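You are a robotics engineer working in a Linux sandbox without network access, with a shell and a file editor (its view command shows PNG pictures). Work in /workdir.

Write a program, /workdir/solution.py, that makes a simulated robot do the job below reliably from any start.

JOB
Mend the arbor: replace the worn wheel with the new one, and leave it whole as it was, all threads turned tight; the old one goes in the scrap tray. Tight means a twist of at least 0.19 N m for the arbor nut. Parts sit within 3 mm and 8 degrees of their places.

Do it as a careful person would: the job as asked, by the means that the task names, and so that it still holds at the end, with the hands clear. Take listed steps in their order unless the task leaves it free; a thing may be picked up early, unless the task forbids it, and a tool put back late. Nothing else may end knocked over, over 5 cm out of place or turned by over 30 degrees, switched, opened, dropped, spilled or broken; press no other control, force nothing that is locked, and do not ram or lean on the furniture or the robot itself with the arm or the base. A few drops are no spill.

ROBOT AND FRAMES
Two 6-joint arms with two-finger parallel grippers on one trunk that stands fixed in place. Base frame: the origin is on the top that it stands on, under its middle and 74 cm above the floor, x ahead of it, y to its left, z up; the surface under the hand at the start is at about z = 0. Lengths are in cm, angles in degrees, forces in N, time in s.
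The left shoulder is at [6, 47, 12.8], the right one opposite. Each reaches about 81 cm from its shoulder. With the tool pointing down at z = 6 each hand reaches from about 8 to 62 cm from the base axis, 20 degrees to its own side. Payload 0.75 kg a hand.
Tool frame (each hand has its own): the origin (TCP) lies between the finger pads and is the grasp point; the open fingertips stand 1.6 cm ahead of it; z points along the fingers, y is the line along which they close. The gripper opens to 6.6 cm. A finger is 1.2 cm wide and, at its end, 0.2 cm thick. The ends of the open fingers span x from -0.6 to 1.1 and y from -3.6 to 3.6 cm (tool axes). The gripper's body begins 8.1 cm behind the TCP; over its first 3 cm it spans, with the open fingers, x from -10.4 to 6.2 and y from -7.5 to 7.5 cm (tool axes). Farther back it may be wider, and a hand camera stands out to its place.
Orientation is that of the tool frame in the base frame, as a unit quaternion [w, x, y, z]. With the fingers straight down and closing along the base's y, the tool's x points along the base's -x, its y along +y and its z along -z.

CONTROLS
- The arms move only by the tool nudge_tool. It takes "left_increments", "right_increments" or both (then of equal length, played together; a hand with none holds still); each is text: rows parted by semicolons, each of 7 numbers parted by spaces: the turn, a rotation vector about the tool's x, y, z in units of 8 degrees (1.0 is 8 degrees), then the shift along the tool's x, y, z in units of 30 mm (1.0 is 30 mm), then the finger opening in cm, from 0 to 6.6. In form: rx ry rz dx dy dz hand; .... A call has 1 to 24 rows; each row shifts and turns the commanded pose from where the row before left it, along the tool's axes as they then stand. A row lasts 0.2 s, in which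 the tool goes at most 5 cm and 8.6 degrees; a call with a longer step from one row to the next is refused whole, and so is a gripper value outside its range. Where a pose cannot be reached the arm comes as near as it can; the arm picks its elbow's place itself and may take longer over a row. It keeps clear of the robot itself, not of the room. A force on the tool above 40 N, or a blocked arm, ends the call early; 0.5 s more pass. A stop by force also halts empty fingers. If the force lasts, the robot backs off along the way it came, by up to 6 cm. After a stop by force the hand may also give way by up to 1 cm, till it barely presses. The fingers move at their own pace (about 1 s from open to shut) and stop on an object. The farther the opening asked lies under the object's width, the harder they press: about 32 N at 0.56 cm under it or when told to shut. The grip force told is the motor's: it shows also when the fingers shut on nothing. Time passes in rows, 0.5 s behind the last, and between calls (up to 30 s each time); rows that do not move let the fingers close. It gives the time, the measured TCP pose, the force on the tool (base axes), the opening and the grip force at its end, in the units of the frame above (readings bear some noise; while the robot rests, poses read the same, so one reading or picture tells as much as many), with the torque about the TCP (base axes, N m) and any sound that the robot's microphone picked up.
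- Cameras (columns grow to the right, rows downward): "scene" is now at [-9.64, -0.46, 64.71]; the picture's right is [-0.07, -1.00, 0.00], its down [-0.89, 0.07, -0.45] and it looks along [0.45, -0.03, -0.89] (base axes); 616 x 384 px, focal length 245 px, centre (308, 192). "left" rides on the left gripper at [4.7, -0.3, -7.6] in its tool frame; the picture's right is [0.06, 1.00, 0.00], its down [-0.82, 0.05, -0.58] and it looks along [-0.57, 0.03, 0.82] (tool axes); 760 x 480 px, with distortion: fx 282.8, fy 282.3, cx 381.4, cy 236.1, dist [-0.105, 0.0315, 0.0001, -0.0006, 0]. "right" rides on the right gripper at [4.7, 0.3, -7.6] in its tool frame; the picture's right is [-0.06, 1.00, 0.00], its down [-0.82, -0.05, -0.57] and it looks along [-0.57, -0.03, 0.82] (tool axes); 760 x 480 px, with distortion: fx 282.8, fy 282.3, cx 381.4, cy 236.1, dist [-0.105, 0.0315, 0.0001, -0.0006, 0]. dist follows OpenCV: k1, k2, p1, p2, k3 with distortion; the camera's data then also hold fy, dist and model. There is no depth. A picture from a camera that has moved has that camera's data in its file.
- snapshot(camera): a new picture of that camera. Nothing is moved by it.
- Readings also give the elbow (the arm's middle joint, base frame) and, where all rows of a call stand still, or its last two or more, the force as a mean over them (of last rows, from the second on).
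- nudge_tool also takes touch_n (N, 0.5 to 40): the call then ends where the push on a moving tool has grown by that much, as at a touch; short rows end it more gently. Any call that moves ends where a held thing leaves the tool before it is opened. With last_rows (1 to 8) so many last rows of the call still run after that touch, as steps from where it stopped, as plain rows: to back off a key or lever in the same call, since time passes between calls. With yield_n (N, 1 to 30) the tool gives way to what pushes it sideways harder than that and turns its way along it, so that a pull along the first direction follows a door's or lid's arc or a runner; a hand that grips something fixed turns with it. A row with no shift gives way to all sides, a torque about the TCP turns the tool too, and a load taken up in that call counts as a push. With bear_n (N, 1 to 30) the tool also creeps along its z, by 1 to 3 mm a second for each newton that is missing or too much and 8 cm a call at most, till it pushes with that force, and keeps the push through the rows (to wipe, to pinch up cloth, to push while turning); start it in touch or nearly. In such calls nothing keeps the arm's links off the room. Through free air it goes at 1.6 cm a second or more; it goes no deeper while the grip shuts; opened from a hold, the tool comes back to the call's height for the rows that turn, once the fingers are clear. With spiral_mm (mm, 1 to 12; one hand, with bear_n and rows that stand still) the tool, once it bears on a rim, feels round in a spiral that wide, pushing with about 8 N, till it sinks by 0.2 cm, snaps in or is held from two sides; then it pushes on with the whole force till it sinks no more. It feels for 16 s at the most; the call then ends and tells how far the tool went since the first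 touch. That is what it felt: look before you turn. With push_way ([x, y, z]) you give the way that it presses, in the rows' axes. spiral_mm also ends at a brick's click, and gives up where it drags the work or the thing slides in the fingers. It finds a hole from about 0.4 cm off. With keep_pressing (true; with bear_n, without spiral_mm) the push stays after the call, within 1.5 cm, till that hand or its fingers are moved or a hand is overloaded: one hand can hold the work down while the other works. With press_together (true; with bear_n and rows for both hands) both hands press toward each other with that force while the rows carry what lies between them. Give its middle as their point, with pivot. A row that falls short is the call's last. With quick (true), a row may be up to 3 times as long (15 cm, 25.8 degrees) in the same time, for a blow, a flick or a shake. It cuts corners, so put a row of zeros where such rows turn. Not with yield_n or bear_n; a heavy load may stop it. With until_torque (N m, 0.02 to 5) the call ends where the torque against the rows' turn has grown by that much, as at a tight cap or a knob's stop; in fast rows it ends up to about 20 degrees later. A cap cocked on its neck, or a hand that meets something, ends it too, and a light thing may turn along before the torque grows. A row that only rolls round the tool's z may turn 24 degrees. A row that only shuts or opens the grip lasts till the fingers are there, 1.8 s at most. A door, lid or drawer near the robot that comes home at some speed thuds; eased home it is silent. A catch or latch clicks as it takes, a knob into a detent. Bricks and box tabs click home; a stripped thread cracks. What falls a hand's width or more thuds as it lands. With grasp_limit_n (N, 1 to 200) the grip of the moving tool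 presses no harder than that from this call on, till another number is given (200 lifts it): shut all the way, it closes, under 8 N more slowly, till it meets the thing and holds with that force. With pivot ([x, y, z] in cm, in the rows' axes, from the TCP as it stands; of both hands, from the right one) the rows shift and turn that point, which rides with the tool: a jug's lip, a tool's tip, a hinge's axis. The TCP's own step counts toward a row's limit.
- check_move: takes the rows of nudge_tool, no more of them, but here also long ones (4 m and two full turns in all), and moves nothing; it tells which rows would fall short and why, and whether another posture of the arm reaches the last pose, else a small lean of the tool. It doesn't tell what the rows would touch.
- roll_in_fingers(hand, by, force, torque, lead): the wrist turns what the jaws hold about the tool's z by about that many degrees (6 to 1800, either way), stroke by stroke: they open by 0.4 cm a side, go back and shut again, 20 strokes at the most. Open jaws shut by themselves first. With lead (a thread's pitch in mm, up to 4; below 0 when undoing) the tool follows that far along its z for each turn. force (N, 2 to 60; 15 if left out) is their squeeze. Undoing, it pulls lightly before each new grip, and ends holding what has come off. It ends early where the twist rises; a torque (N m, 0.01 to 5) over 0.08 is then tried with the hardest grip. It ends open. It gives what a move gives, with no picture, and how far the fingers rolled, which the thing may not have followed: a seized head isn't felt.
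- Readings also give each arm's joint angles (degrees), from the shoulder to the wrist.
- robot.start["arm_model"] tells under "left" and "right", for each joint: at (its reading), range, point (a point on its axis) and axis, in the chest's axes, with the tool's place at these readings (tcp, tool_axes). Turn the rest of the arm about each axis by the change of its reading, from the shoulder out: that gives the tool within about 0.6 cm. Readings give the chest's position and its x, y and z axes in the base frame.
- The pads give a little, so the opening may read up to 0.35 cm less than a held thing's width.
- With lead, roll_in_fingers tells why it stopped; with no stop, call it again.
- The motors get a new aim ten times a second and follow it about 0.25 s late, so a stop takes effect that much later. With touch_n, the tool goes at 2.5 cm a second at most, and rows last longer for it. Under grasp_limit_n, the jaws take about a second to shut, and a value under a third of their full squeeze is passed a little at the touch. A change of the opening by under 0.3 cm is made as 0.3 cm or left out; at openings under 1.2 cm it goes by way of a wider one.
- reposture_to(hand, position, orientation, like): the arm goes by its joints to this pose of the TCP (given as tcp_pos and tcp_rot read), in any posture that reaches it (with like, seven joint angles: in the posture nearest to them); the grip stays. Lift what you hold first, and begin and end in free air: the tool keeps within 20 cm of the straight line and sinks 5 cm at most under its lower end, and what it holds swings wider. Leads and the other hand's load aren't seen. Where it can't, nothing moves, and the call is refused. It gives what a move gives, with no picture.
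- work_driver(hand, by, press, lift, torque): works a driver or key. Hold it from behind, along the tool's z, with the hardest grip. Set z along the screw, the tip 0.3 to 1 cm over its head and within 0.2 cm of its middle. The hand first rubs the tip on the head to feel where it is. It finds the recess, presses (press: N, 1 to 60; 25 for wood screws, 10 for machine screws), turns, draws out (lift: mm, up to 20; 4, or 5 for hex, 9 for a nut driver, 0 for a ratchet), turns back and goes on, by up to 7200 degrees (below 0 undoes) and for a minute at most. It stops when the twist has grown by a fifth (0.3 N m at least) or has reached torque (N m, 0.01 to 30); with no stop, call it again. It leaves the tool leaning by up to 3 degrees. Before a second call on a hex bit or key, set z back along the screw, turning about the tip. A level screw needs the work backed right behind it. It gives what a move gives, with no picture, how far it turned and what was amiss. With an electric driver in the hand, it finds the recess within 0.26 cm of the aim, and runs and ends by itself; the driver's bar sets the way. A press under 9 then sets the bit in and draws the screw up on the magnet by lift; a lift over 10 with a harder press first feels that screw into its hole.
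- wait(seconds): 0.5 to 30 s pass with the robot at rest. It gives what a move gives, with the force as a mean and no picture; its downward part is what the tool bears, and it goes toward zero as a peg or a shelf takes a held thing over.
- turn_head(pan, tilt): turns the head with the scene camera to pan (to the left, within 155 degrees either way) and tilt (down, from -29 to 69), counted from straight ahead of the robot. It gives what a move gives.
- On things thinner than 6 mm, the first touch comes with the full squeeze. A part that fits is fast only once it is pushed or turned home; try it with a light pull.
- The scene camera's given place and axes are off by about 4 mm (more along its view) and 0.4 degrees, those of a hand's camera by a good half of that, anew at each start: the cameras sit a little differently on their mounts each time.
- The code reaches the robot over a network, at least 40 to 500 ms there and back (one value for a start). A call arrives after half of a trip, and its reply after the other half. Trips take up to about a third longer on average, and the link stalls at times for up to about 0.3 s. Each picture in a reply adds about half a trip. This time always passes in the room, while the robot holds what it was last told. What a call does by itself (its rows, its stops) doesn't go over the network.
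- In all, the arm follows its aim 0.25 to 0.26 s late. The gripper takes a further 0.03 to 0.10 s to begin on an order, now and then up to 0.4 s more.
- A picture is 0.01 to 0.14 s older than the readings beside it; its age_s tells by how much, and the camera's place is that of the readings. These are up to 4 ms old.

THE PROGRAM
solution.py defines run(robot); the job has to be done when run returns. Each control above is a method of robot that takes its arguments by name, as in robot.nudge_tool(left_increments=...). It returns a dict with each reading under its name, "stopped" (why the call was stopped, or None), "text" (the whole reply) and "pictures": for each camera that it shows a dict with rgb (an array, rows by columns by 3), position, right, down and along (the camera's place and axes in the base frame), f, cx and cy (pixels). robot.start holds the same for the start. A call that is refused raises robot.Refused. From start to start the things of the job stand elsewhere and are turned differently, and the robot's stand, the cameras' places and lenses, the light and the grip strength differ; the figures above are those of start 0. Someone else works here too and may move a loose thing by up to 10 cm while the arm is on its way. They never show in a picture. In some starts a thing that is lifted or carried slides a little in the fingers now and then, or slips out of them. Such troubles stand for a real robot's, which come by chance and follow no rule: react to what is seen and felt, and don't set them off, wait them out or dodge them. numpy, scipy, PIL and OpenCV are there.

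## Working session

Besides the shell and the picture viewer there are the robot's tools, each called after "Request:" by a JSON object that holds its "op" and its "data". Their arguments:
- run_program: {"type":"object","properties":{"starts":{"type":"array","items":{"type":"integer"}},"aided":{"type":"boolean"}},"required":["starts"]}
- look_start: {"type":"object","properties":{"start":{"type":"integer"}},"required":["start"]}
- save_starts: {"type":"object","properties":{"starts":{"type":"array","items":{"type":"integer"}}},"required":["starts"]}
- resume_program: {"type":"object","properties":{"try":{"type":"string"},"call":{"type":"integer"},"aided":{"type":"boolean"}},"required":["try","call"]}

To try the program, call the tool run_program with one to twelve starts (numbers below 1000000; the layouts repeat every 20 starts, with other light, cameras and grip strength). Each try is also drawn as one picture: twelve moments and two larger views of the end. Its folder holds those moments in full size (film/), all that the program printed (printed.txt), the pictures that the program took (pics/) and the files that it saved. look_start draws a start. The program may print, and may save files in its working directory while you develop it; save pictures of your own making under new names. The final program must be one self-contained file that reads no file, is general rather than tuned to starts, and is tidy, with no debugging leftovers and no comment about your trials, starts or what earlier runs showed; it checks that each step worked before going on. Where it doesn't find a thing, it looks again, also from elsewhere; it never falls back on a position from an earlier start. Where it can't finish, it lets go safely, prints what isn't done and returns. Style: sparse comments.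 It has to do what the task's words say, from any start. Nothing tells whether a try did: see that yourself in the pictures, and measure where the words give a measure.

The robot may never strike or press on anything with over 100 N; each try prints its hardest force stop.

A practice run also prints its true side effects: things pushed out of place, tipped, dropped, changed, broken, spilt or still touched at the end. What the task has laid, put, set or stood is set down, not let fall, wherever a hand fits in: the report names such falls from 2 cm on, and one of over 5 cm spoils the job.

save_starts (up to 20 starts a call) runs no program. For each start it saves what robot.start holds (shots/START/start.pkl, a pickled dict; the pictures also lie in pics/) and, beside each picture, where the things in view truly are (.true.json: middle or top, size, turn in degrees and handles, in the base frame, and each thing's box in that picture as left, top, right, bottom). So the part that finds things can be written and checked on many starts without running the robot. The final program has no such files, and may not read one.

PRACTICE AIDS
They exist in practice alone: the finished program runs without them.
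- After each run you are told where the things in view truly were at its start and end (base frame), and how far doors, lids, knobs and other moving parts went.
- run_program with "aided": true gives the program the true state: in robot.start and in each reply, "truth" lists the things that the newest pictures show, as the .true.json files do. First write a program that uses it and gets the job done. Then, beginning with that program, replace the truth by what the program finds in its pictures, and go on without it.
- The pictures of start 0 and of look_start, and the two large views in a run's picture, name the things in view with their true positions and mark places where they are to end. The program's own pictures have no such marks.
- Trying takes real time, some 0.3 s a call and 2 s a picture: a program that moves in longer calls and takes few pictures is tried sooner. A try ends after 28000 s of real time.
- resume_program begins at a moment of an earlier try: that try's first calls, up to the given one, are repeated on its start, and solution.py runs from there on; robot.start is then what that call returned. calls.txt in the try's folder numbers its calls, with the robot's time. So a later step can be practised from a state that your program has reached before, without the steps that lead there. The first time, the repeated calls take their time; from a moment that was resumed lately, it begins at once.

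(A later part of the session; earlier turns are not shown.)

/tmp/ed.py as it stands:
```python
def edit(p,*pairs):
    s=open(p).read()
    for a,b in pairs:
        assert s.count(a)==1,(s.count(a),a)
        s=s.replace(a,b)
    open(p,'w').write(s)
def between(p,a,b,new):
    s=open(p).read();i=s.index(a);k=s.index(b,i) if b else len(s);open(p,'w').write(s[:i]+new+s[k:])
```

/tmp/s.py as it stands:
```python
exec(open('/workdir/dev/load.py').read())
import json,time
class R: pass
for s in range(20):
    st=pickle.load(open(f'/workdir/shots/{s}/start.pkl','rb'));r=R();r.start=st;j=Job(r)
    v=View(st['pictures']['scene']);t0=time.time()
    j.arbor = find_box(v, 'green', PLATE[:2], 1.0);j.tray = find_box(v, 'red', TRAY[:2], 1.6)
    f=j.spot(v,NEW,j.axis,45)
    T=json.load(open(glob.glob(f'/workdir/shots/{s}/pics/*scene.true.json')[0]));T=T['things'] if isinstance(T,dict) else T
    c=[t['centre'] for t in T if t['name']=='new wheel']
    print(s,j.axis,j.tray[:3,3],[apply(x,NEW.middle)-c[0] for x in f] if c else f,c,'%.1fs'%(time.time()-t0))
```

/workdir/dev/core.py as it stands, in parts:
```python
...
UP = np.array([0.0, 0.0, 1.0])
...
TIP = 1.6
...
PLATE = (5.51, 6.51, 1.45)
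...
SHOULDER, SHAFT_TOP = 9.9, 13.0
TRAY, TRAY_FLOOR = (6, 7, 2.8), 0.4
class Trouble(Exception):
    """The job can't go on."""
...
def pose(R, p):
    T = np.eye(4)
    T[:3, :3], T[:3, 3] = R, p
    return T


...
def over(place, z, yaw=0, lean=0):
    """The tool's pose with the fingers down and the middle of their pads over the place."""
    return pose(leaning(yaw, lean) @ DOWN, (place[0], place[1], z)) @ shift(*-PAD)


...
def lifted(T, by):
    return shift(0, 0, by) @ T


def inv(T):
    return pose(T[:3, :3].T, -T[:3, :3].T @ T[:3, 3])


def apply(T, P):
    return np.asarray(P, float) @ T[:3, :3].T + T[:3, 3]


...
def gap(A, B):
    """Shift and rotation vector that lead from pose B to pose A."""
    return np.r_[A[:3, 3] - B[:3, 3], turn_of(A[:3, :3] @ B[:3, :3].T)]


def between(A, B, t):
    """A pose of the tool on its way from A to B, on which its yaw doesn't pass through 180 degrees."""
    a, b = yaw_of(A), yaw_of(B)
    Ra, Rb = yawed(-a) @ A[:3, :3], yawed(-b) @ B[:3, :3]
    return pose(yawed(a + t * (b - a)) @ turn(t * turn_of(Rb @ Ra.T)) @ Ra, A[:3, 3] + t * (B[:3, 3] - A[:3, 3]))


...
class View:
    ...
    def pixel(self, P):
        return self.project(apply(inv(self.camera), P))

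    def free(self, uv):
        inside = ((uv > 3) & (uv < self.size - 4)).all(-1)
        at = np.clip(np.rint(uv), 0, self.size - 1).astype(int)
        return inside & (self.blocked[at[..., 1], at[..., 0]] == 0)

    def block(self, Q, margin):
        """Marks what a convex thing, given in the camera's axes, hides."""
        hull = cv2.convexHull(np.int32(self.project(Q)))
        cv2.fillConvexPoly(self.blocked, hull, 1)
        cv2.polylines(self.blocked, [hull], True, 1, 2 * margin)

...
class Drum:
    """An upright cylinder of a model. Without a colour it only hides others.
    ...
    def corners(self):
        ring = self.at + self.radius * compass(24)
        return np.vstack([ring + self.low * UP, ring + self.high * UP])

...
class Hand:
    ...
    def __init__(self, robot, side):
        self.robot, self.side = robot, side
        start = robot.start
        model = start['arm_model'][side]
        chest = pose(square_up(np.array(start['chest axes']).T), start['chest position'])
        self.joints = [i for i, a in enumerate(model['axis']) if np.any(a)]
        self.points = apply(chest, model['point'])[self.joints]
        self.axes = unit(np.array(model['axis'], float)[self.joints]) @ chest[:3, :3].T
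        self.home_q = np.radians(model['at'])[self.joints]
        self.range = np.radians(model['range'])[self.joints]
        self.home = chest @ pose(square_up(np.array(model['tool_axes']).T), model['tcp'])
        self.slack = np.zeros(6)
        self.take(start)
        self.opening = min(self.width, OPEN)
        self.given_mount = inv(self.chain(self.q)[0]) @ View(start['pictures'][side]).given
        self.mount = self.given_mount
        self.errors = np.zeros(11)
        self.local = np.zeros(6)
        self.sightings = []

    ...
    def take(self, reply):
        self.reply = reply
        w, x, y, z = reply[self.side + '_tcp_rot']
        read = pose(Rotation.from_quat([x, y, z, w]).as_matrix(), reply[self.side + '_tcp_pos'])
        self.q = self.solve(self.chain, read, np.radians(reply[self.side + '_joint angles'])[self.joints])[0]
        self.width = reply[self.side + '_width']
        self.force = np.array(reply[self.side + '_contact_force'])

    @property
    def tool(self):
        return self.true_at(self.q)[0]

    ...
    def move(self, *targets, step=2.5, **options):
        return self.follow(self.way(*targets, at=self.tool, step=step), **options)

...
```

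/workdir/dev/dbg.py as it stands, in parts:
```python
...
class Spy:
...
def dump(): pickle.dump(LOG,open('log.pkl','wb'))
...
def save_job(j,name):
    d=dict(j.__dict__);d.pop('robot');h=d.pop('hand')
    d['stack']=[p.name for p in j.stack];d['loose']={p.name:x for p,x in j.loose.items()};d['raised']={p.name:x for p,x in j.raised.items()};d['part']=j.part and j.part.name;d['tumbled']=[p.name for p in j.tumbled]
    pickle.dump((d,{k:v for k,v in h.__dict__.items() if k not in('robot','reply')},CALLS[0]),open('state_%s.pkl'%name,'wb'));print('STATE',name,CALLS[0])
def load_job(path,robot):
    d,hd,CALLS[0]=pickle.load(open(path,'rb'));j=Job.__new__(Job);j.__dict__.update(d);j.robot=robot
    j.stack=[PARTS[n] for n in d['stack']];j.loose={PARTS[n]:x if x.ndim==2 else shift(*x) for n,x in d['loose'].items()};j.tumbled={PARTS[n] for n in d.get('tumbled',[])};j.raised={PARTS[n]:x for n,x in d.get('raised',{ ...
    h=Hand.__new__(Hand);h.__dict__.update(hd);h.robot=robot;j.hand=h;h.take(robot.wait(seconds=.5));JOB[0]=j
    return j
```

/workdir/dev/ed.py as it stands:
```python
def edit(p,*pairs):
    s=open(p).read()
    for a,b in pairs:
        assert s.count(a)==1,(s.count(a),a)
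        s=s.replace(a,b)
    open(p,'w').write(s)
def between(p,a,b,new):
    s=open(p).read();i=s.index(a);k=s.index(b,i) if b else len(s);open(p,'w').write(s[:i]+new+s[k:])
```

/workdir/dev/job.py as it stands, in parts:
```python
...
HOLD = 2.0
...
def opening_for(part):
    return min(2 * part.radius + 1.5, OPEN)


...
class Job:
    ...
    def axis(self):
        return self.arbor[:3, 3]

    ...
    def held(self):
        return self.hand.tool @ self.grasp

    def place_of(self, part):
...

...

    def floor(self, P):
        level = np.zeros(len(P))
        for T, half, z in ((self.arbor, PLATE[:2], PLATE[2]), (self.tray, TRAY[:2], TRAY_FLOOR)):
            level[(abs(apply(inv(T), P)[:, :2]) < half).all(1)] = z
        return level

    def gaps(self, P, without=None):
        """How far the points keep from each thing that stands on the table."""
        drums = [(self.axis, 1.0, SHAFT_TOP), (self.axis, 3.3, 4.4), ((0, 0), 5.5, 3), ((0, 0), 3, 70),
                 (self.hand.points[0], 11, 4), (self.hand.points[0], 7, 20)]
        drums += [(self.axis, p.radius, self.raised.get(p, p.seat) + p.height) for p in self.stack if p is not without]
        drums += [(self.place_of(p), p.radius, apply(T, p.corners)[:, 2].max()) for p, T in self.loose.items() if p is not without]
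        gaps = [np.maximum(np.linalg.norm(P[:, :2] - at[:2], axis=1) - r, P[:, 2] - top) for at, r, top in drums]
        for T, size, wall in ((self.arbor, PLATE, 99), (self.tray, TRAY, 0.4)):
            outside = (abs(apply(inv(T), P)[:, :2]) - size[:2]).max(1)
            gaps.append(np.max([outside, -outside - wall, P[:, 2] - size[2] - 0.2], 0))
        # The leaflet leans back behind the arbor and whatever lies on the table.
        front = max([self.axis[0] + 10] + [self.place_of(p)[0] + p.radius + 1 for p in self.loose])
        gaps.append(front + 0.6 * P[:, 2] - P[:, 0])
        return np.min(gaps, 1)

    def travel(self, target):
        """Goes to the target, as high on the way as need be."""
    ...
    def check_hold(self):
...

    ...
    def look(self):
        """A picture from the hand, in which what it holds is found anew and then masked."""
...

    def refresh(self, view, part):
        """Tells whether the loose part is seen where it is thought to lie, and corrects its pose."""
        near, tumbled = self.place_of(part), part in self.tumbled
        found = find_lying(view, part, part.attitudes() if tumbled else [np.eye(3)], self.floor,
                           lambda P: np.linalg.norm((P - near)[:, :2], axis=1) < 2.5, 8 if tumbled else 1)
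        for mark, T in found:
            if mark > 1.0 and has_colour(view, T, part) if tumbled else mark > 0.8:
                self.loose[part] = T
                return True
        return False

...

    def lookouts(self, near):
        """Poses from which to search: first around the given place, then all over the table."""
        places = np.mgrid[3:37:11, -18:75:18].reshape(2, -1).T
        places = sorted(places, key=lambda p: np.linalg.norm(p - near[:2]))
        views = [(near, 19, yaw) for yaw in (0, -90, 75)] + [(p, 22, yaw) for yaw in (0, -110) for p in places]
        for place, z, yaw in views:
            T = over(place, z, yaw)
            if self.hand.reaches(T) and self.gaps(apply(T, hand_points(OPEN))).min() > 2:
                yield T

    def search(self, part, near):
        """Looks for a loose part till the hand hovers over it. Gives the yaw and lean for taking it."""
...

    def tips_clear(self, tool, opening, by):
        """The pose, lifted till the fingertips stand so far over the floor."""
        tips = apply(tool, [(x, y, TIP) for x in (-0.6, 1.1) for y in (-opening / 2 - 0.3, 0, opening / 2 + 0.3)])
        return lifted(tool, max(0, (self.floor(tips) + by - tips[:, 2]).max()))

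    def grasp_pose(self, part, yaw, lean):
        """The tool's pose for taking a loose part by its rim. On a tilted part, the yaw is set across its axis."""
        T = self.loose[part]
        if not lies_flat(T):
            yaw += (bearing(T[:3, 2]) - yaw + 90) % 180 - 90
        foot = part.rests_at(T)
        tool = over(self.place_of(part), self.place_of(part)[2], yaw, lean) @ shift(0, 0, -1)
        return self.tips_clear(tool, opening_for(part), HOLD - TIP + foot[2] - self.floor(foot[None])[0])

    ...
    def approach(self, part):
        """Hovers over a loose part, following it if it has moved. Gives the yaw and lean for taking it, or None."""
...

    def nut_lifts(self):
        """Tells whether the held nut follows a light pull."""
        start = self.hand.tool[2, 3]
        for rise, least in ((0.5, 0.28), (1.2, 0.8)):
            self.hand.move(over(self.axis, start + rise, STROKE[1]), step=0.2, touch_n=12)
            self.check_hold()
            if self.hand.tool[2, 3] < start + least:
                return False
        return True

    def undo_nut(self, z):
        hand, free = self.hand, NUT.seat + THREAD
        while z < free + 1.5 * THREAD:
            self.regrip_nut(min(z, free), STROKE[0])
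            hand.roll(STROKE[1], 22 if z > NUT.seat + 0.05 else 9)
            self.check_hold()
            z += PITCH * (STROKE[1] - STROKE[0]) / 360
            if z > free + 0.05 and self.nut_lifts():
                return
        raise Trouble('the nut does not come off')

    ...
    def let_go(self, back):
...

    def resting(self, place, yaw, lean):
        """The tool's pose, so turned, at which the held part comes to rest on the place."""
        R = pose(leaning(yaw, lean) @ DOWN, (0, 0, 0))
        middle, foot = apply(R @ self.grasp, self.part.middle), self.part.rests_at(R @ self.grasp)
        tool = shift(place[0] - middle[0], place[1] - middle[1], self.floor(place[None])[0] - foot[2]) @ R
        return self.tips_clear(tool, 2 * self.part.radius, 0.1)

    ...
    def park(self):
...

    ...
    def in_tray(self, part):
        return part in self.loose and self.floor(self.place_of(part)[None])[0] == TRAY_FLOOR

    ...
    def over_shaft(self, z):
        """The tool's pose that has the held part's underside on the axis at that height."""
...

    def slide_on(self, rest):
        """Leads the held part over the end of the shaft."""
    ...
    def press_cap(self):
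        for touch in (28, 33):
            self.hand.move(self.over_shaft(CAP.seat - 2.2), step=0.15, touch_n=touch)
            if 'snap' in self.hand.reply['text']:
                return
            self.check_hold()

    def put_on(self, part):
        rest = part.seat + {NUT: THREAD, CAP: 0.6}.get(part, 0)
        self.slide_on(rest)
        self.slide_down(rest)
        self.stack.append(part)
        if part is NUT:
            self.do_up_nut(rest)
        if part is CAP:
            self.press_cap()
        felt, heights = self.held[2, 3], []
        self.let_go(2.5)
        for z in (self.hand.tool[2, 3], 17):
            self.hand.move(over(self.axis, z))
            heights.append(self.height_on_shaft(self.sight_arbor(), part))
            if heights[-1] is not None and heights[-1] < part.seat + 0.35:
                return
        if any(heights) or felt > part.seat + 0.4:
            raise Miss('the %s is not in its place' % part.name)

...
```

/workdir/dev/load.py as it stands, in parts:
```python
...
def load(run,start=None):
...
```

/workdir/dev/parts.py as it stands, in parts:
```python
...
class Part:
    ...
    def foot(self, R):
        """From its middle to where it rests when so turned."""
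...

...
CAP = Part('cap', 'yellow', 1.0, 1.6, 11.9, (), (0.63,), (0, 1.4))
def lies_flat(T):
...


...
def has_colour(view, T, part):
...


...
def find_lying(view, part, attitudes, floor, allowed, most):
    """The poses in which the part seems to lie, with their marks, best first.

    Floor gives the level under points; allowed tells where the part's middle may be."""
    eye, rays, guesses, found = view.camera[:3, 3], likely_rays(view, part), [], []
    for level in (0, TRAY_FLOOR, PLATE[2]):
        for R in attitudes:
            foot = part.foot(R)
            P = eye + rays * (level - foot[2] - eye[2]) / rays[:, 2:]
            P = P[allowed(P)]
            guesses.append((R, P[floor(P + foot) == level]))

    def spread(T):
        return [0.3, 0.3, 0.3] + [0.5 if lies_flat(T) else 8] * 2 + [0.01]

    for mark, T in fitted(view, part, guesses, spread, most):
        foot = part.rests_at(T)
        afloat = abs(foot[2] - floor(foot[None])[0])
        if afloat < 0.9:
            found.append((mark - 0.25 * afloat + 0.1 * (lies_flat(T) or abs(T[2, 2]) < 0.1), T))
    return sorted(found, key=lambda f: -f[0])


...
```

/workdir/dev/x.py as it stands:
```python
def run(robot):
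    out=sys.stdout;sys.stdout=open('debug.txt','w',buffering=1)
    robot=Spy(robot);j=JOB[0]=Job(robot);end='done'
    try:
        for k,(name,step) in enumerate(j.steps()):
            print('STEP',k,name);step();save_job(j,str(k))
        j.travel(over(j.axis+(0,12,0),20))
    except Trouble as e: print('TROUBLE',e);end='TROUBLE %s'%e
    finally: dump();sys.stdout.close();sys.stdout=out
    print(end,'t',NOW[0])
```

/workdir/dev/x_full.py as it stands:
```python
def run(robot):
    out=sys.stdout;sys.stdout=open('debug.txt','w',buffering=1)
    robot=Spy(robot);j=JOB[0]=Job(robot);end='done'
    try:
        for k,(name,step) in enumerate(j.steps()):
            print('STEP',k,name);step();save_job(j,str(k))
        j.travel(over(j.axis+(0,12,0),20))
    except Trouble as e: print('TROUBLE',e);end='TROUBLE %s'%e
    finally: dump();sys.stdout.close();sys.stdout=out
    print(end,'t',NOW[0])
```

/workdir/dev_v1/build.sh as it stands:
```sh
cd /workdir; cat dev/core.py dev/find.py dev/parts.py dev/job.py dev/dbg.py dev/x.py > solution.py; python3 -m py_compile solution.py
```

```bash
cd /workdir && awk '/STEP 11/,/STEP 12/' runs/022_start9/debug.txt | cut -c1-220; sed -n 1,31p runs/022_start9/debug.txt | cut -c1-220
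```

```text
STEP 11 put the nut on
      best_grasp L53 nut [-0.  0.]
      find_lying L54 nut 1.38 c1.00 [-7.09 13.11  0.84] t0/-49
      find_lying L55 nut 1.42 c0.99 [-7.31 13.18  1.14] t0/24
    approach nut #422 t616 [-7.15 13.25  4.23] z [ 0.1 -0. ] yaw 0 F [ 0.2 -2.   3.7] T [0.11, 0.06, -0.02] w 5.41 g 0.0
    close_on nut #427 t623 [-7.3  13.05  2.11] z [ 0.5 -0.1] yaw -0 F [-0.8  1.9  2.7] T [-0.12, -0.07, 0.02] w 3.71 g 32.6
    pick nut #428 t625 [-7.35 13.22  5.57] z [-0.4 -0.2] yaw 0 F [ 0.1 -0.3 -5.6] T [-0.14, -0.11, -0.02] w 3.71 g 32.8
    fetch nut #428 t625 [-7.35 13.22  5.57] z [-0.4 -0.2] yaw 0 F [ 0.1 -0.3 -5.6] T [-0.14, -0.11, -0.02] w 3.71 g 32.8
      find_held L56 nut [0.28 0.02 2.05] slant -0.4
      sighted L56 [ 0.01 -0.01 -0.03] [ 0.12  0.22 -0.02]
      >> #436 stopped in row 9 (left hand): touch
      >> #437 the left tool went since the first touch: [0.04, 0.02, -0.3]
    slide_on  #438 t655 [-0.05  0.04 12.91] z [0.2 0.5] yaw 0 F [-5.5  9.1 11.6] T [-0.32, 0.07, 0.04] w 3.71 g 31.8
    slide_down  #438 t655 [-0.05  0.04 12.91] z [0.2 0.5] yaw 0 F [-5.5  9.1 11.6] T [-0.32, 0.07, 0.04] w 3.71 g 31.8
    close_on nut #444 t662 [-0.17 -0.14 13.62] z [ 0.5 -0.1] yaw 85 F [-1.3  3.1  1. ] T [0.21, 0.16, -0.01] w 3.67 g 31.7
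    close_on nut #452 t675 [-0.13 -0.02 13.64] z [ 0.5 -0.3] yaw 84 F [-4.7  8.3  0.1] T [-0.2, 0.11, 0.02] w 3.71 g 32.6
    close_on nut #460 t688 [-0.17 -0.24 13.5 ] z [ 0.7 -0.7] yaw 85 F [-1.4  3.   2.1] T [0.17, 0.16, 0.0] w 3.71 g 32.3
    close_on nut #467 t700 [-0.13  0.3  13.09] z [0.2 0.4] yaw 84 F [-3.4  5.5 -0.5] T [0.17, -0.08, 0.01] w 3.67 g 32.3
    close_on nut #474 t712 [-0.12  0.07 13.27] z [-0.2 -0.4] yaw 85 F [-4.1  9.9 -0.1] T [-0.18, -0.39, 0.01] w 3.64 g 32.4
    close_on nut #481 t725 [-0.13  0.04 13.11] z [-0.2 -0.1] yaw 84 F [-4.1  8.8 -0.1] T [-0.13, -0.07, 0.02] w 3.71 g 32.3
    close_on nut #488 t738 [-0.11  0.1  12.79] z [-0.2  0.2] yaw 85 F [-3.5  8.  -0.2] T [-0.17, -0.05, 0.0] w 3.71 g 31.9
    close_on nut #495 t750 [-0.12  0.05 12.85] z [-0.2 -0.2] yaw 85 F [-3.8  6.4  0.4] T [0.09, 0.09, -0.04] w 3.64 g 32.2
    close_on nut #502 t762 [-0.14  0.02 12.67] z [ 0.2 -0.2] yaw 85 F [-2.4  5.6  0.3] T [-0.07, -0.07, -0.02] w 3.64 g 31.6
    close_on nut #509 t776 [-0.12  0.11 12.67] z [-0.1 -0.3] yaw 85 F [-3.3  7.   0. ] T [-0.1, -0.02, 0.03] w 3.67 g 32.7
    close_on nut #516 t790 [-0.14  0.   12.56] z [ 0.1 -0.2] yaw 85 F [-5.5 11.4 -0.1] T [-0.19, -0.08, -0.01] w 3.71 g 32.4
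      >> #517 stopped in row 7 (left hand): the torque grew by the amount asked; the commanded pose is now the measured one
    turn_home  -> True #526 t803 [-0.13  0.07 12.52] z [-0.3 -0.4] yaw -18 F [-2.3  3.9 -1.3] T [-0.14, -0.15, 0.6] w 3.57 g 27.3
    do_up_nut  #526 t803 [-0.13  0.07 12.52] z [-0.3 -0.4] yaw -18 F [-2.3  3.9 -1.3] T [-0.14, -0.15, 0.6] w 3.57 g 27.3
      sighted L57 [ 0.07 -0.04  0.02] [0.05 0.23 0.13]
      height_on_shaft L57 nut 0.04
    put_on nut #530 t807 [ 0.34  0.09 15.18] z [ 0.4 -0.1] yaw -0 F [-3.6  7.3 -2.3] T [-0.19, 0.01, -0.03] w 5.27 g 0.1
STATE 11 530
STEP 12 put the cap on
STEP 0 find the arbor
      find_box L0 green [27.25  4.75  0.  ] 0
      find_box L0 red [ 27.75 -15.54   0.  ] 0
      find_lying L0 new wheel 0.83 c0.11 [9.52 1.66 0.5 ] t0/29
      sighted L2 [-0.05 -0.36  0.4 ] [-1.27  1.    2.13]
    first_sight  -> True #5 t5 [-0.05 -0.31 21.43] z [-1.2 -1.1] yaw 2 F [-4.9  9.6 -4.2] T [0.16, 0.05, -0.03] w 6.6 g 0.0
      sighted L3 [-0.05  0.25 -0.06] [-0.2   0.21 -0.34]
      sighted L4 [-0.04 -0.14  0.06] [ 0.12 -0.18  0.17]
      sighted L5 [ 0.01 -0.07  0.01] [ 0.15 -0.02  0.04]
      find_lying L6 new wheel 2.40 c0.41 [9.73 1.76 0.68] t0/136
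      best_grasp L6 new wheel [-165.  -12.]
      find_lying L7 new wheel 2.35 c0.48 [9.56 1.84 0.87] t0/-154
      find_lying L8 new wheel 2.18 c0.48 [9.62 1.85 0.95] t0/-144
    approach new wheel #18 t24 [10.24  1.93  5.11] z [-11.5  -3.4] yaw -165 F [ 1.4 -2.   2.4] T [0.17, 0.03, -0.02] w 6.6 g 0.1
    search new wheel #18 t24 [10.24  1.93  5.11] z [-11.5  -3.4] yaw -165 F [ 1.4 -2.   2.4] T [0.17, 0.03, -0.02] w 6.6 g 0.1
    survey  #18 t24 [10.24  1.93  5.11] z [-11.5  -3.4] yaw -165 F [ 1.4 -2.   2.4] T [0.17, 0.03, -0.02] w 6.6 g 0.1
STATE 0 18
STEP 1 take the cap off
      sighted L9 [-0.01  0.   -0.02] [ 0.03 -0.04 -0.02]
      sighted L10 [-0.03  0.02  0.01] [ 0.04 -0.01  0.02]
    reach_down cap #28 t38 [ 0.05  0.01 13.94] z [ 0.  -0.2] yaw 0 F [-4.4  7.8 -0.9] T [0.09, 0.13, -0.01] w 3.5 g 0.1
    close_on cap #29 t40 [ 0.1   0.01 13.96] z [ 0.5 -0.1] yaw -0 F [-1.5  3.6 -0.7] T [0.22, -0.04, 0.0] w 1.9 g 32.9
      >> #30 heard: pop
    draw_off  #30 t42 [ 0.03  0.08 15.9 ] z [-0.8  0.1] yaw 0 F [ 0.1 -1.2 -4.9] T [-0.1, -0.12, 0.03] w 1.9 g 32.6
      free_place L10 [ 0.5 13.   0. ] 0 lean 0
      find_held L11 cap [0.39 0.02 2.19] slant 0.3
      >> #34 stopped in row 8 (left hand): touch
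    set_down  #36 t52 [ 0.1  13.39  6.43] z [-0.6  0.8] yaw 0 F [ 0.3 -0.2 -4.2] T [-0.07, -0.13, 0.01] w 3.5 g 0.1
    park  #36 t52 [ 0.1  13.39  6.43] z [-0.6  0.8] yaw 0 F [ 0.3 -0.2 -4.2] T [-0.07, -0.13, 0.01] w 3.5 g 0.1
STATE 1 36
STEP 2 take the nut off
```

```bash
cd /workdir && cat > /tmp/e.py <<'E'
exec(open('dev/ed.py').read())
between('dev/job.py','    def floor(self, P):','    def gaps(','''    def floor(self, P, without=None):
        """The height of what lies under the points: table, plate, tray or a loose part."""
        level = np.zeros(len(P))
        for T, half, z in ((self.arbor, PLATE[:2], PLATE[2]), (self.tray, TRAY[:2], TRAY_FLOOR)):
            level[(abs(apply(inv(T), P)[:, :2]) < half).all(1)] = z
        for part, T in self.loose.items():
            if part is not without and lies_flat(T):
                level[np.linalg.norm((P - self.place_of(part))[:, :2], axis=1) < part.radius] += part.height
        return level

''')
between('dev/job.py','    def refresh(self, view, part):','    def lookouts(','''    def lying(self, view, part, allowed, most):
        attitudes = part.attitudes() if part in self.tumbled else [np.eye(3)]
        return find_lying(view, part, attitudes, partial(self.floor, without=part), allowed, most)

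    def refresh(self, view, part, doubtful=False):
        """Tells whether the loose part is seen where it is thought to lie, and corrects its pose."""
        near, tumbled = self.place_of(part), part in self.tumbled
        for mark, T in self.lying(view, part, lambda P: np.linalg.norm((P - near)[:, :2], axis=1) < 2.5, 8 if tumbled else 1):
            if mark > 1.0 and has_colour(view, T, part) if tumbled or doubtful else mark > 0.8:
                self.loose[part] = T
                return True
        return False

    def spot(self, view, part, near, reach, on_others=False):
        """Poses, best first, in which the part may lie within reach of a place. Masks the known things."""
        known = [apply(self.arbor, Drum(None, *d).corners()) for d in ((2.1, 3.4, 4.4), (0.8, 4.4, SHAFT_TOP))]
        known += [self.axis + p.seat * UP + p.corners for p in self.stack]
        for other in list(self.loose):
            if other is not part and not on_others and view.free(view.pixel(self.place_of(other))):
                self.refresh(view, other, True)
                known.append(apply(self.loose[other], other.corners))
        for P in known:
            view.block(apply(inv(view.camera), P), 2)

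        def allowed(P):
            far = [np.linalg.norm(P[:, :2] - at[:2], axis=1) for at in (near, self.axis, (0, 0), self.hand.points[0])]
            return (far[0] < reach) & (far[1] > 3) & (far[2] > 5.5) & (far[3] > 9) & (P[:, 0] < self.axis[0] + 16)

        poses = []
        for mark, T in self.lying(view, part, allowed, 20):
            if mark > 0.9 and has_colour(view, T, part) and all(np.linalg.norm(gap(T, U)[:3]) > 3 for U in poses):
                poses.append(T)
        return poses

''')
edit('dev/job.py',
('''    def tips_clear(self, tool, opening, by):
        """The pose, lifted till the fingertips stand so far over the floor."""''','''    def tips_clear(self, tool, part, opening, by):
        """The pose, lifted till the fingertips stand so far over the floor."""'''),
('(self.floor(tips) + by - tips[:, 2])','(self.floor(tips, part) + by - tips[:, 2])'),
('self.tips_clear(tool, opening_for(part), HOLD - TIP + foot[2] - self.floor(foot[None])[0])','self.tips_clear(tool, part, opening_for(part), HOLD - TIP + foot[2] - self.floor(foot[None], part)[0])'),
('self.tips_clear(tool, 2 * self.part.radius, 0.1)','self.tips_clear(tool, self.part, 2 * self.part.radius, 0.1)'),
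('self.floor(self.place_of(part)[None])[0] == TRAY_FLOOR','self.floor(self.place_of(part)[None], part)[0] == TRAY_FLOOR'),
('''        for touch in (28, 33):
            self.hand.move(self.over_shaft(CAP.seat - 2.2), step=0.15, touch_n=touch)
            if 'snap' in self.hand.reply['text']:
                return
            self.check_hold()
''','''        for touch in (28, 33):
            if not self.hand.snapped:
                self.hand.move(self.over_shaft(CAP.seat - 2.2), step=0.15, touch_n=touch)
                self.check_hold()
'''),
('''        self.slide_on(rest)
''','''        self.hand.snapped = False
        self.slide_on(rest)
'''))
between('dev/job.py','    def nut_lifts(self):','    def undo_nut(','''    def nut_lifts(self):
        """Tells whether the held nut follows a light pull."""
        hand, start = self.hand, self.hand.tool[2, 3]
        for _ in range(8):
            hand.move(lifted(hand.tool, 0.3))
            self.check_hold()
            if hand.force[2] < -15:
                break
            if hand.tool[2, 3] > start + 0.9:
                return True
        return False

''')
edit('dev/core.py',('''        self.slack = np.zeros(6)
        self.take(start)''','''        self.slack = np.zeros(6)
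        self.snapped = False
        self.take(start)'''),
('''        self.force = np.array(reply[self.side + '_contact_force'])
''','''        self.force = np.array(reply[self.side + '_contact_force'])
        self.snapped |= 'heard: snap' in reply['text']
'''))
edit('dev/parts.py',('''    for level in (0, TRAY_FLOOR, PLATE[2]):
''','''    ground = eye + rays * (1 - eye[2]) / rays[:, 2:]
    for level in np.unique(floor(ground[allowed(ground)])):
'''))
E
python3 /tmp/e.py; python3 -c "
import pickle;d=pickle.load(open('shots/3/start.pkl','rb'));print(d.keys());print(d.get('text','')[:300])"; grep -rhoi "heard:[^/]*" runs/*/debug.txt runs/*/printed.txt | sort | uniq -c
```

```text
dict_keys(['stopped', 'text', 'time', 'left_tcp_pos', 'left_tcp_rot', 'left_contact_force', 'left_torque', 'left_width', 'left_grip_force', 'left_joint angles', 'left_elbow', 'right_tcp_pos', 'right_tcp_rot', 'right_contact_force', 'right_torque', 'right_width', 'right_grip_force', 'right_joint angles', 'right_elbow', 'chest position', 'chest axes', 'head pan, tilt', 'pictures', 'arm_model'])
time: 0.0
left_tcp_pos: [28.22, 21.33, 30.89]
left_tcp_rot: [-0.005, 0.002, 1.0, 0.006]
left_contact_force: [-0.5, 0.1, -1.1]
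left_torque: [-0.03, 0.04, 0.01]
left_width: 6.59
left_grip_force: 0.0
left_joint angles: [49.1, -1.2, 0.0, 75.9, 0.0, 106.3, 48.9]
left_elbow: [9.52, 43.01, 42.9]
right_tcp_
     17 heard: pop
      6 heard: snap 
      8 heard: thud
      1 heard: thud 
```

```bash
cd /workdir && cat > /tmp/mv.py <<'E'
exec(open('/workdir/dev/load.py').read())
import os
for d in sorted(glob.glob('/workdir/runs/0[12]*')):
    if not os.path.exists(d+'/log.pkl'): continue
    try: L=pickle.load(open(d+'/log.pkl','rb'))
    except Exception as e: print(d,e);continue
    last={};out=[]
    for k,l in enumerate(L):
        for t in (l.get('truth') or []):
            c=t.get('centre') or t.get('middle') or t.get('top')
            if c is None: continue
            c=np.array(c);n=t['name']
            if n in last and np.linalg.norm(c-last[n])>1 and (c[2]<3 and last[n][2]<3): out.append((k,l.get('tag'),n,last[n].round(0).tolist(),c.round(0).tolist()))
            last[n]=c
    print(os.path.basename(d),len(L),out)
print(last.keys())
E
python3 /tmp/mv.py | cut -c1-600
```

```text
010_start0 11 []
011_start0 40 [(19, 'blue', 'blue wheel', [30.0, 34.0, 2.0], [30.0, 34.0, 1.0]), (27, 'spacer', 'wheel spacer', [15.0, 32.0, 2.0], [15.0, 32.0, 1.0]), (35, 'worn', 'worn wheel', [21.0, 38.0, 2.0], [21.0, 38.0, 1.0])]
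012_start0 2 []
013_start0 28 [(4, 'fetch new wheel', 'new wheel', [10.0, 16.0, 1.0], [12.0, 21.0, 1.0])]
014_start0 19 []
015_start1 29 []
015_start2 36 []
015_start4 35 []
015_start9 32 []
016_start9 11 []
017_start1 1 []
018_start13 34 []
018_start2 26 []
018_start3 54 []
018_start4 23 []
018_start7 43 [(21, 'reach_down worn wheel', 'thread cap', [12.0, 23.0, 1.0], [19.0, 26.0, 1.0])]
018_start9 23 []
019_start3 28 [(2, 'drop cap', 'thread cap', [23.0, 23.0, 1.0], [31.0, -1.0, 1.0]), (8, 'drop nut', 'arbor nut', [17.0, 23.0, 1.0], [14.0, 21.0, 1.0]), (18, 'drop flange', 'arbor flange', [9.0, 21.0, 0.0], [18.0, 21.0, 0.0]), (20, 'drop flange', 'wheel spacer', [12.0, 29.0, 1.0], [28.0, 61.0, 2.0]), (24, 'drop blue wheel', 'blue wheel', [22.0, 30.0, 1.0], [35.0, 18.0, 1.0])]
020_start3 14 [(2, 'drop cap', 'thread cap', [23.0, 23.0, 1.0], [18.0, 15.0, 3.0]), (8, 'drop nut', 'arbor nut', [17.0, 23.0, 1.0], [12.0, 17.0, 1.0])]
021_start3 28 [(2, 'drop cap', 'thread cap', [23.0, 23.0, 1.0], [20.0, 51.0, 1.0]), (8, 'drop nut', 'arbor nut', [17.0, 23.0, 1.0], [30.0, 23.0, 1.0]), (14, 'drop spacer', 'wheel spacer', [12.0, 29.0, 1.0], [5.0, 8.0, 1.0]), (18, 'drop flange', 'arbor flange', [9.0, 21.0, 0.0], [29.0, 15.0, 1.0]), (24, 'drop blue wheel', 'blue wheel', [22.0, 30.0, 1.0], [15.0, 23.0, 1.0])]
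022_start1 50 []
022_start13 52 [(27, 'approach new wheel', 'new wheel', [8.0, 11.0, 1.0], [3.0, 16.0, 1.0])]
022_start2 77 [(39, 'recover blue wheel', 'blue wheel', [17.0, 25.0, 1.0], [21.0, 18.0, 2.0])]
022_start4 11 []
022_start7 50 []
022_start9 62 []
dict_keys(['new wheel', 'wheel spacer', 'blue wheel', 'arbor flange', 'arbor nut', 'thread cap', 'worn wheel', 'scrap tray', 'leaflet'])
```

```bash
cd /workdir && cat > /tmp/e.py <<'E'
exec(open('dev/ed.py').read())
between('dev/job.py','    def search(self, part, near):','    # ------------------------------------------------------------ taking','''    def search(self, part, near):
        """Looks for a loose part till the hand hovers over it. Gives the yaw and lean for taking it."""
        lookouts = list(self.lookouts(near))
        for k, lookout in enumerate(lookouts[:6] + lookouts):
            self.loose.pop(part, None)
            self.travel(lookout)
            for T in self.spot(self.look(), part, lookout[:3, 3], 32, on_others=6 <= k < 10)[:2]:
                self.loose[part] = T
                way = self.approach(part)
                if way:
                    return way
            self.tumbled.add(part)
        raise Trouble('the %s is not found where it can be taken' % part.name)

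''')
between('dev/job.py','    def recover(self, part):','        self.part = None\n        self.tumbled.add(part)','''    def lay_aside(self):
        hand = self.hand
        on_shaft = np.linalg.norm(hand.tool[:2, 3] - self.axis[:2]) < 3
        hand.move(lifted(hand.tool, max(2, (SHAFT_TOP + 1.3 - self.held[2, 3]) * on_shaft)), step=0.7, touch_n=20)
        self.check_hold()
        self.park()

    def recover(self, part):
        """After a failed step, sets down what is still held or else finds out where the part is."""
        hand, last = self.hand, self.hand.tool[:3, 3]
        near = np.linalg.norm(last[:2] - self.axis[:2])
        if self.part and hand.width > 2 * part.radius - 0.6 and part not in self.stack:
            return self.lay_aside()
''')
s=open('dev/job.py').read()
s+='''
    def withdraw(self):
        """Sets down or lets go of what is held, and takes the hand clear."""
        if self.part in self.stack:
            self.let_go(2.5)
        elif self.part:
            try:
                self.lay_aside()
            except Miss:
                self.part = None
        self.hand.move(lifted(self.hand.tool, 2))
        self.travel(over(self.axis + (-3, 14, 0), 20))


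def run(robot):
    job = Job(robot)
    steps = job.steps()
    try:
        while steps:
            steps[0][1]()
            steps.pop(0)
    except (Trouble, robot.Refused) as trouble:
        print('Stopped: %s. Not done: %s.' % (trouble, '; '.join(name for name, _ in steps)))
    try:
        if job.arbor is not None and job.tray is not None:
            job.withdraw()
    except (Trouble, robot.Refused) as trouble:
        print('The hand is not clear: %s.' % trouble)
'''
open('dev/job.py','w').write(s)
open('dev/x_full.py','w').write('''
_run=run;_steps=Job.steps;_init=Job.__init__
def _i(self,robot): _init(self,robot);JOB[0]=self
def _st(self):
    def one(k,name,f):
        print('STEP',k,name);f();save_job(self,str(k))
    return [(name,partial(one,k,name,f)) for k,(name,f) in enumerate(_steps(self))]
Job.__init__=_i;Job.steps=_st
def run(robot):
    out=sys.stdout;sys.stdout=open('debug.txt','w',buffering=1)
    try: _run(Spy(robot))
    finally: dump();sys.stdout.close();sys.stdout=out
    print(' | '.join(l.strip()[:100] for l in open('debug.txt') if 'trying again' in l or l.startswith(('Stopped','The hand'))),'t',NOW[0])
''')
E
python3 /tmp/e.py; cp dev/x_full.py dev/x.py; sed -i 's/h.__dict__.update(hd);h.robot=robot/h.__dict__.update(hd);h.snapped=False;h.robot=robot/' dev/dbg.py; sh dev/build.sh
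```

```text
(no output)
```

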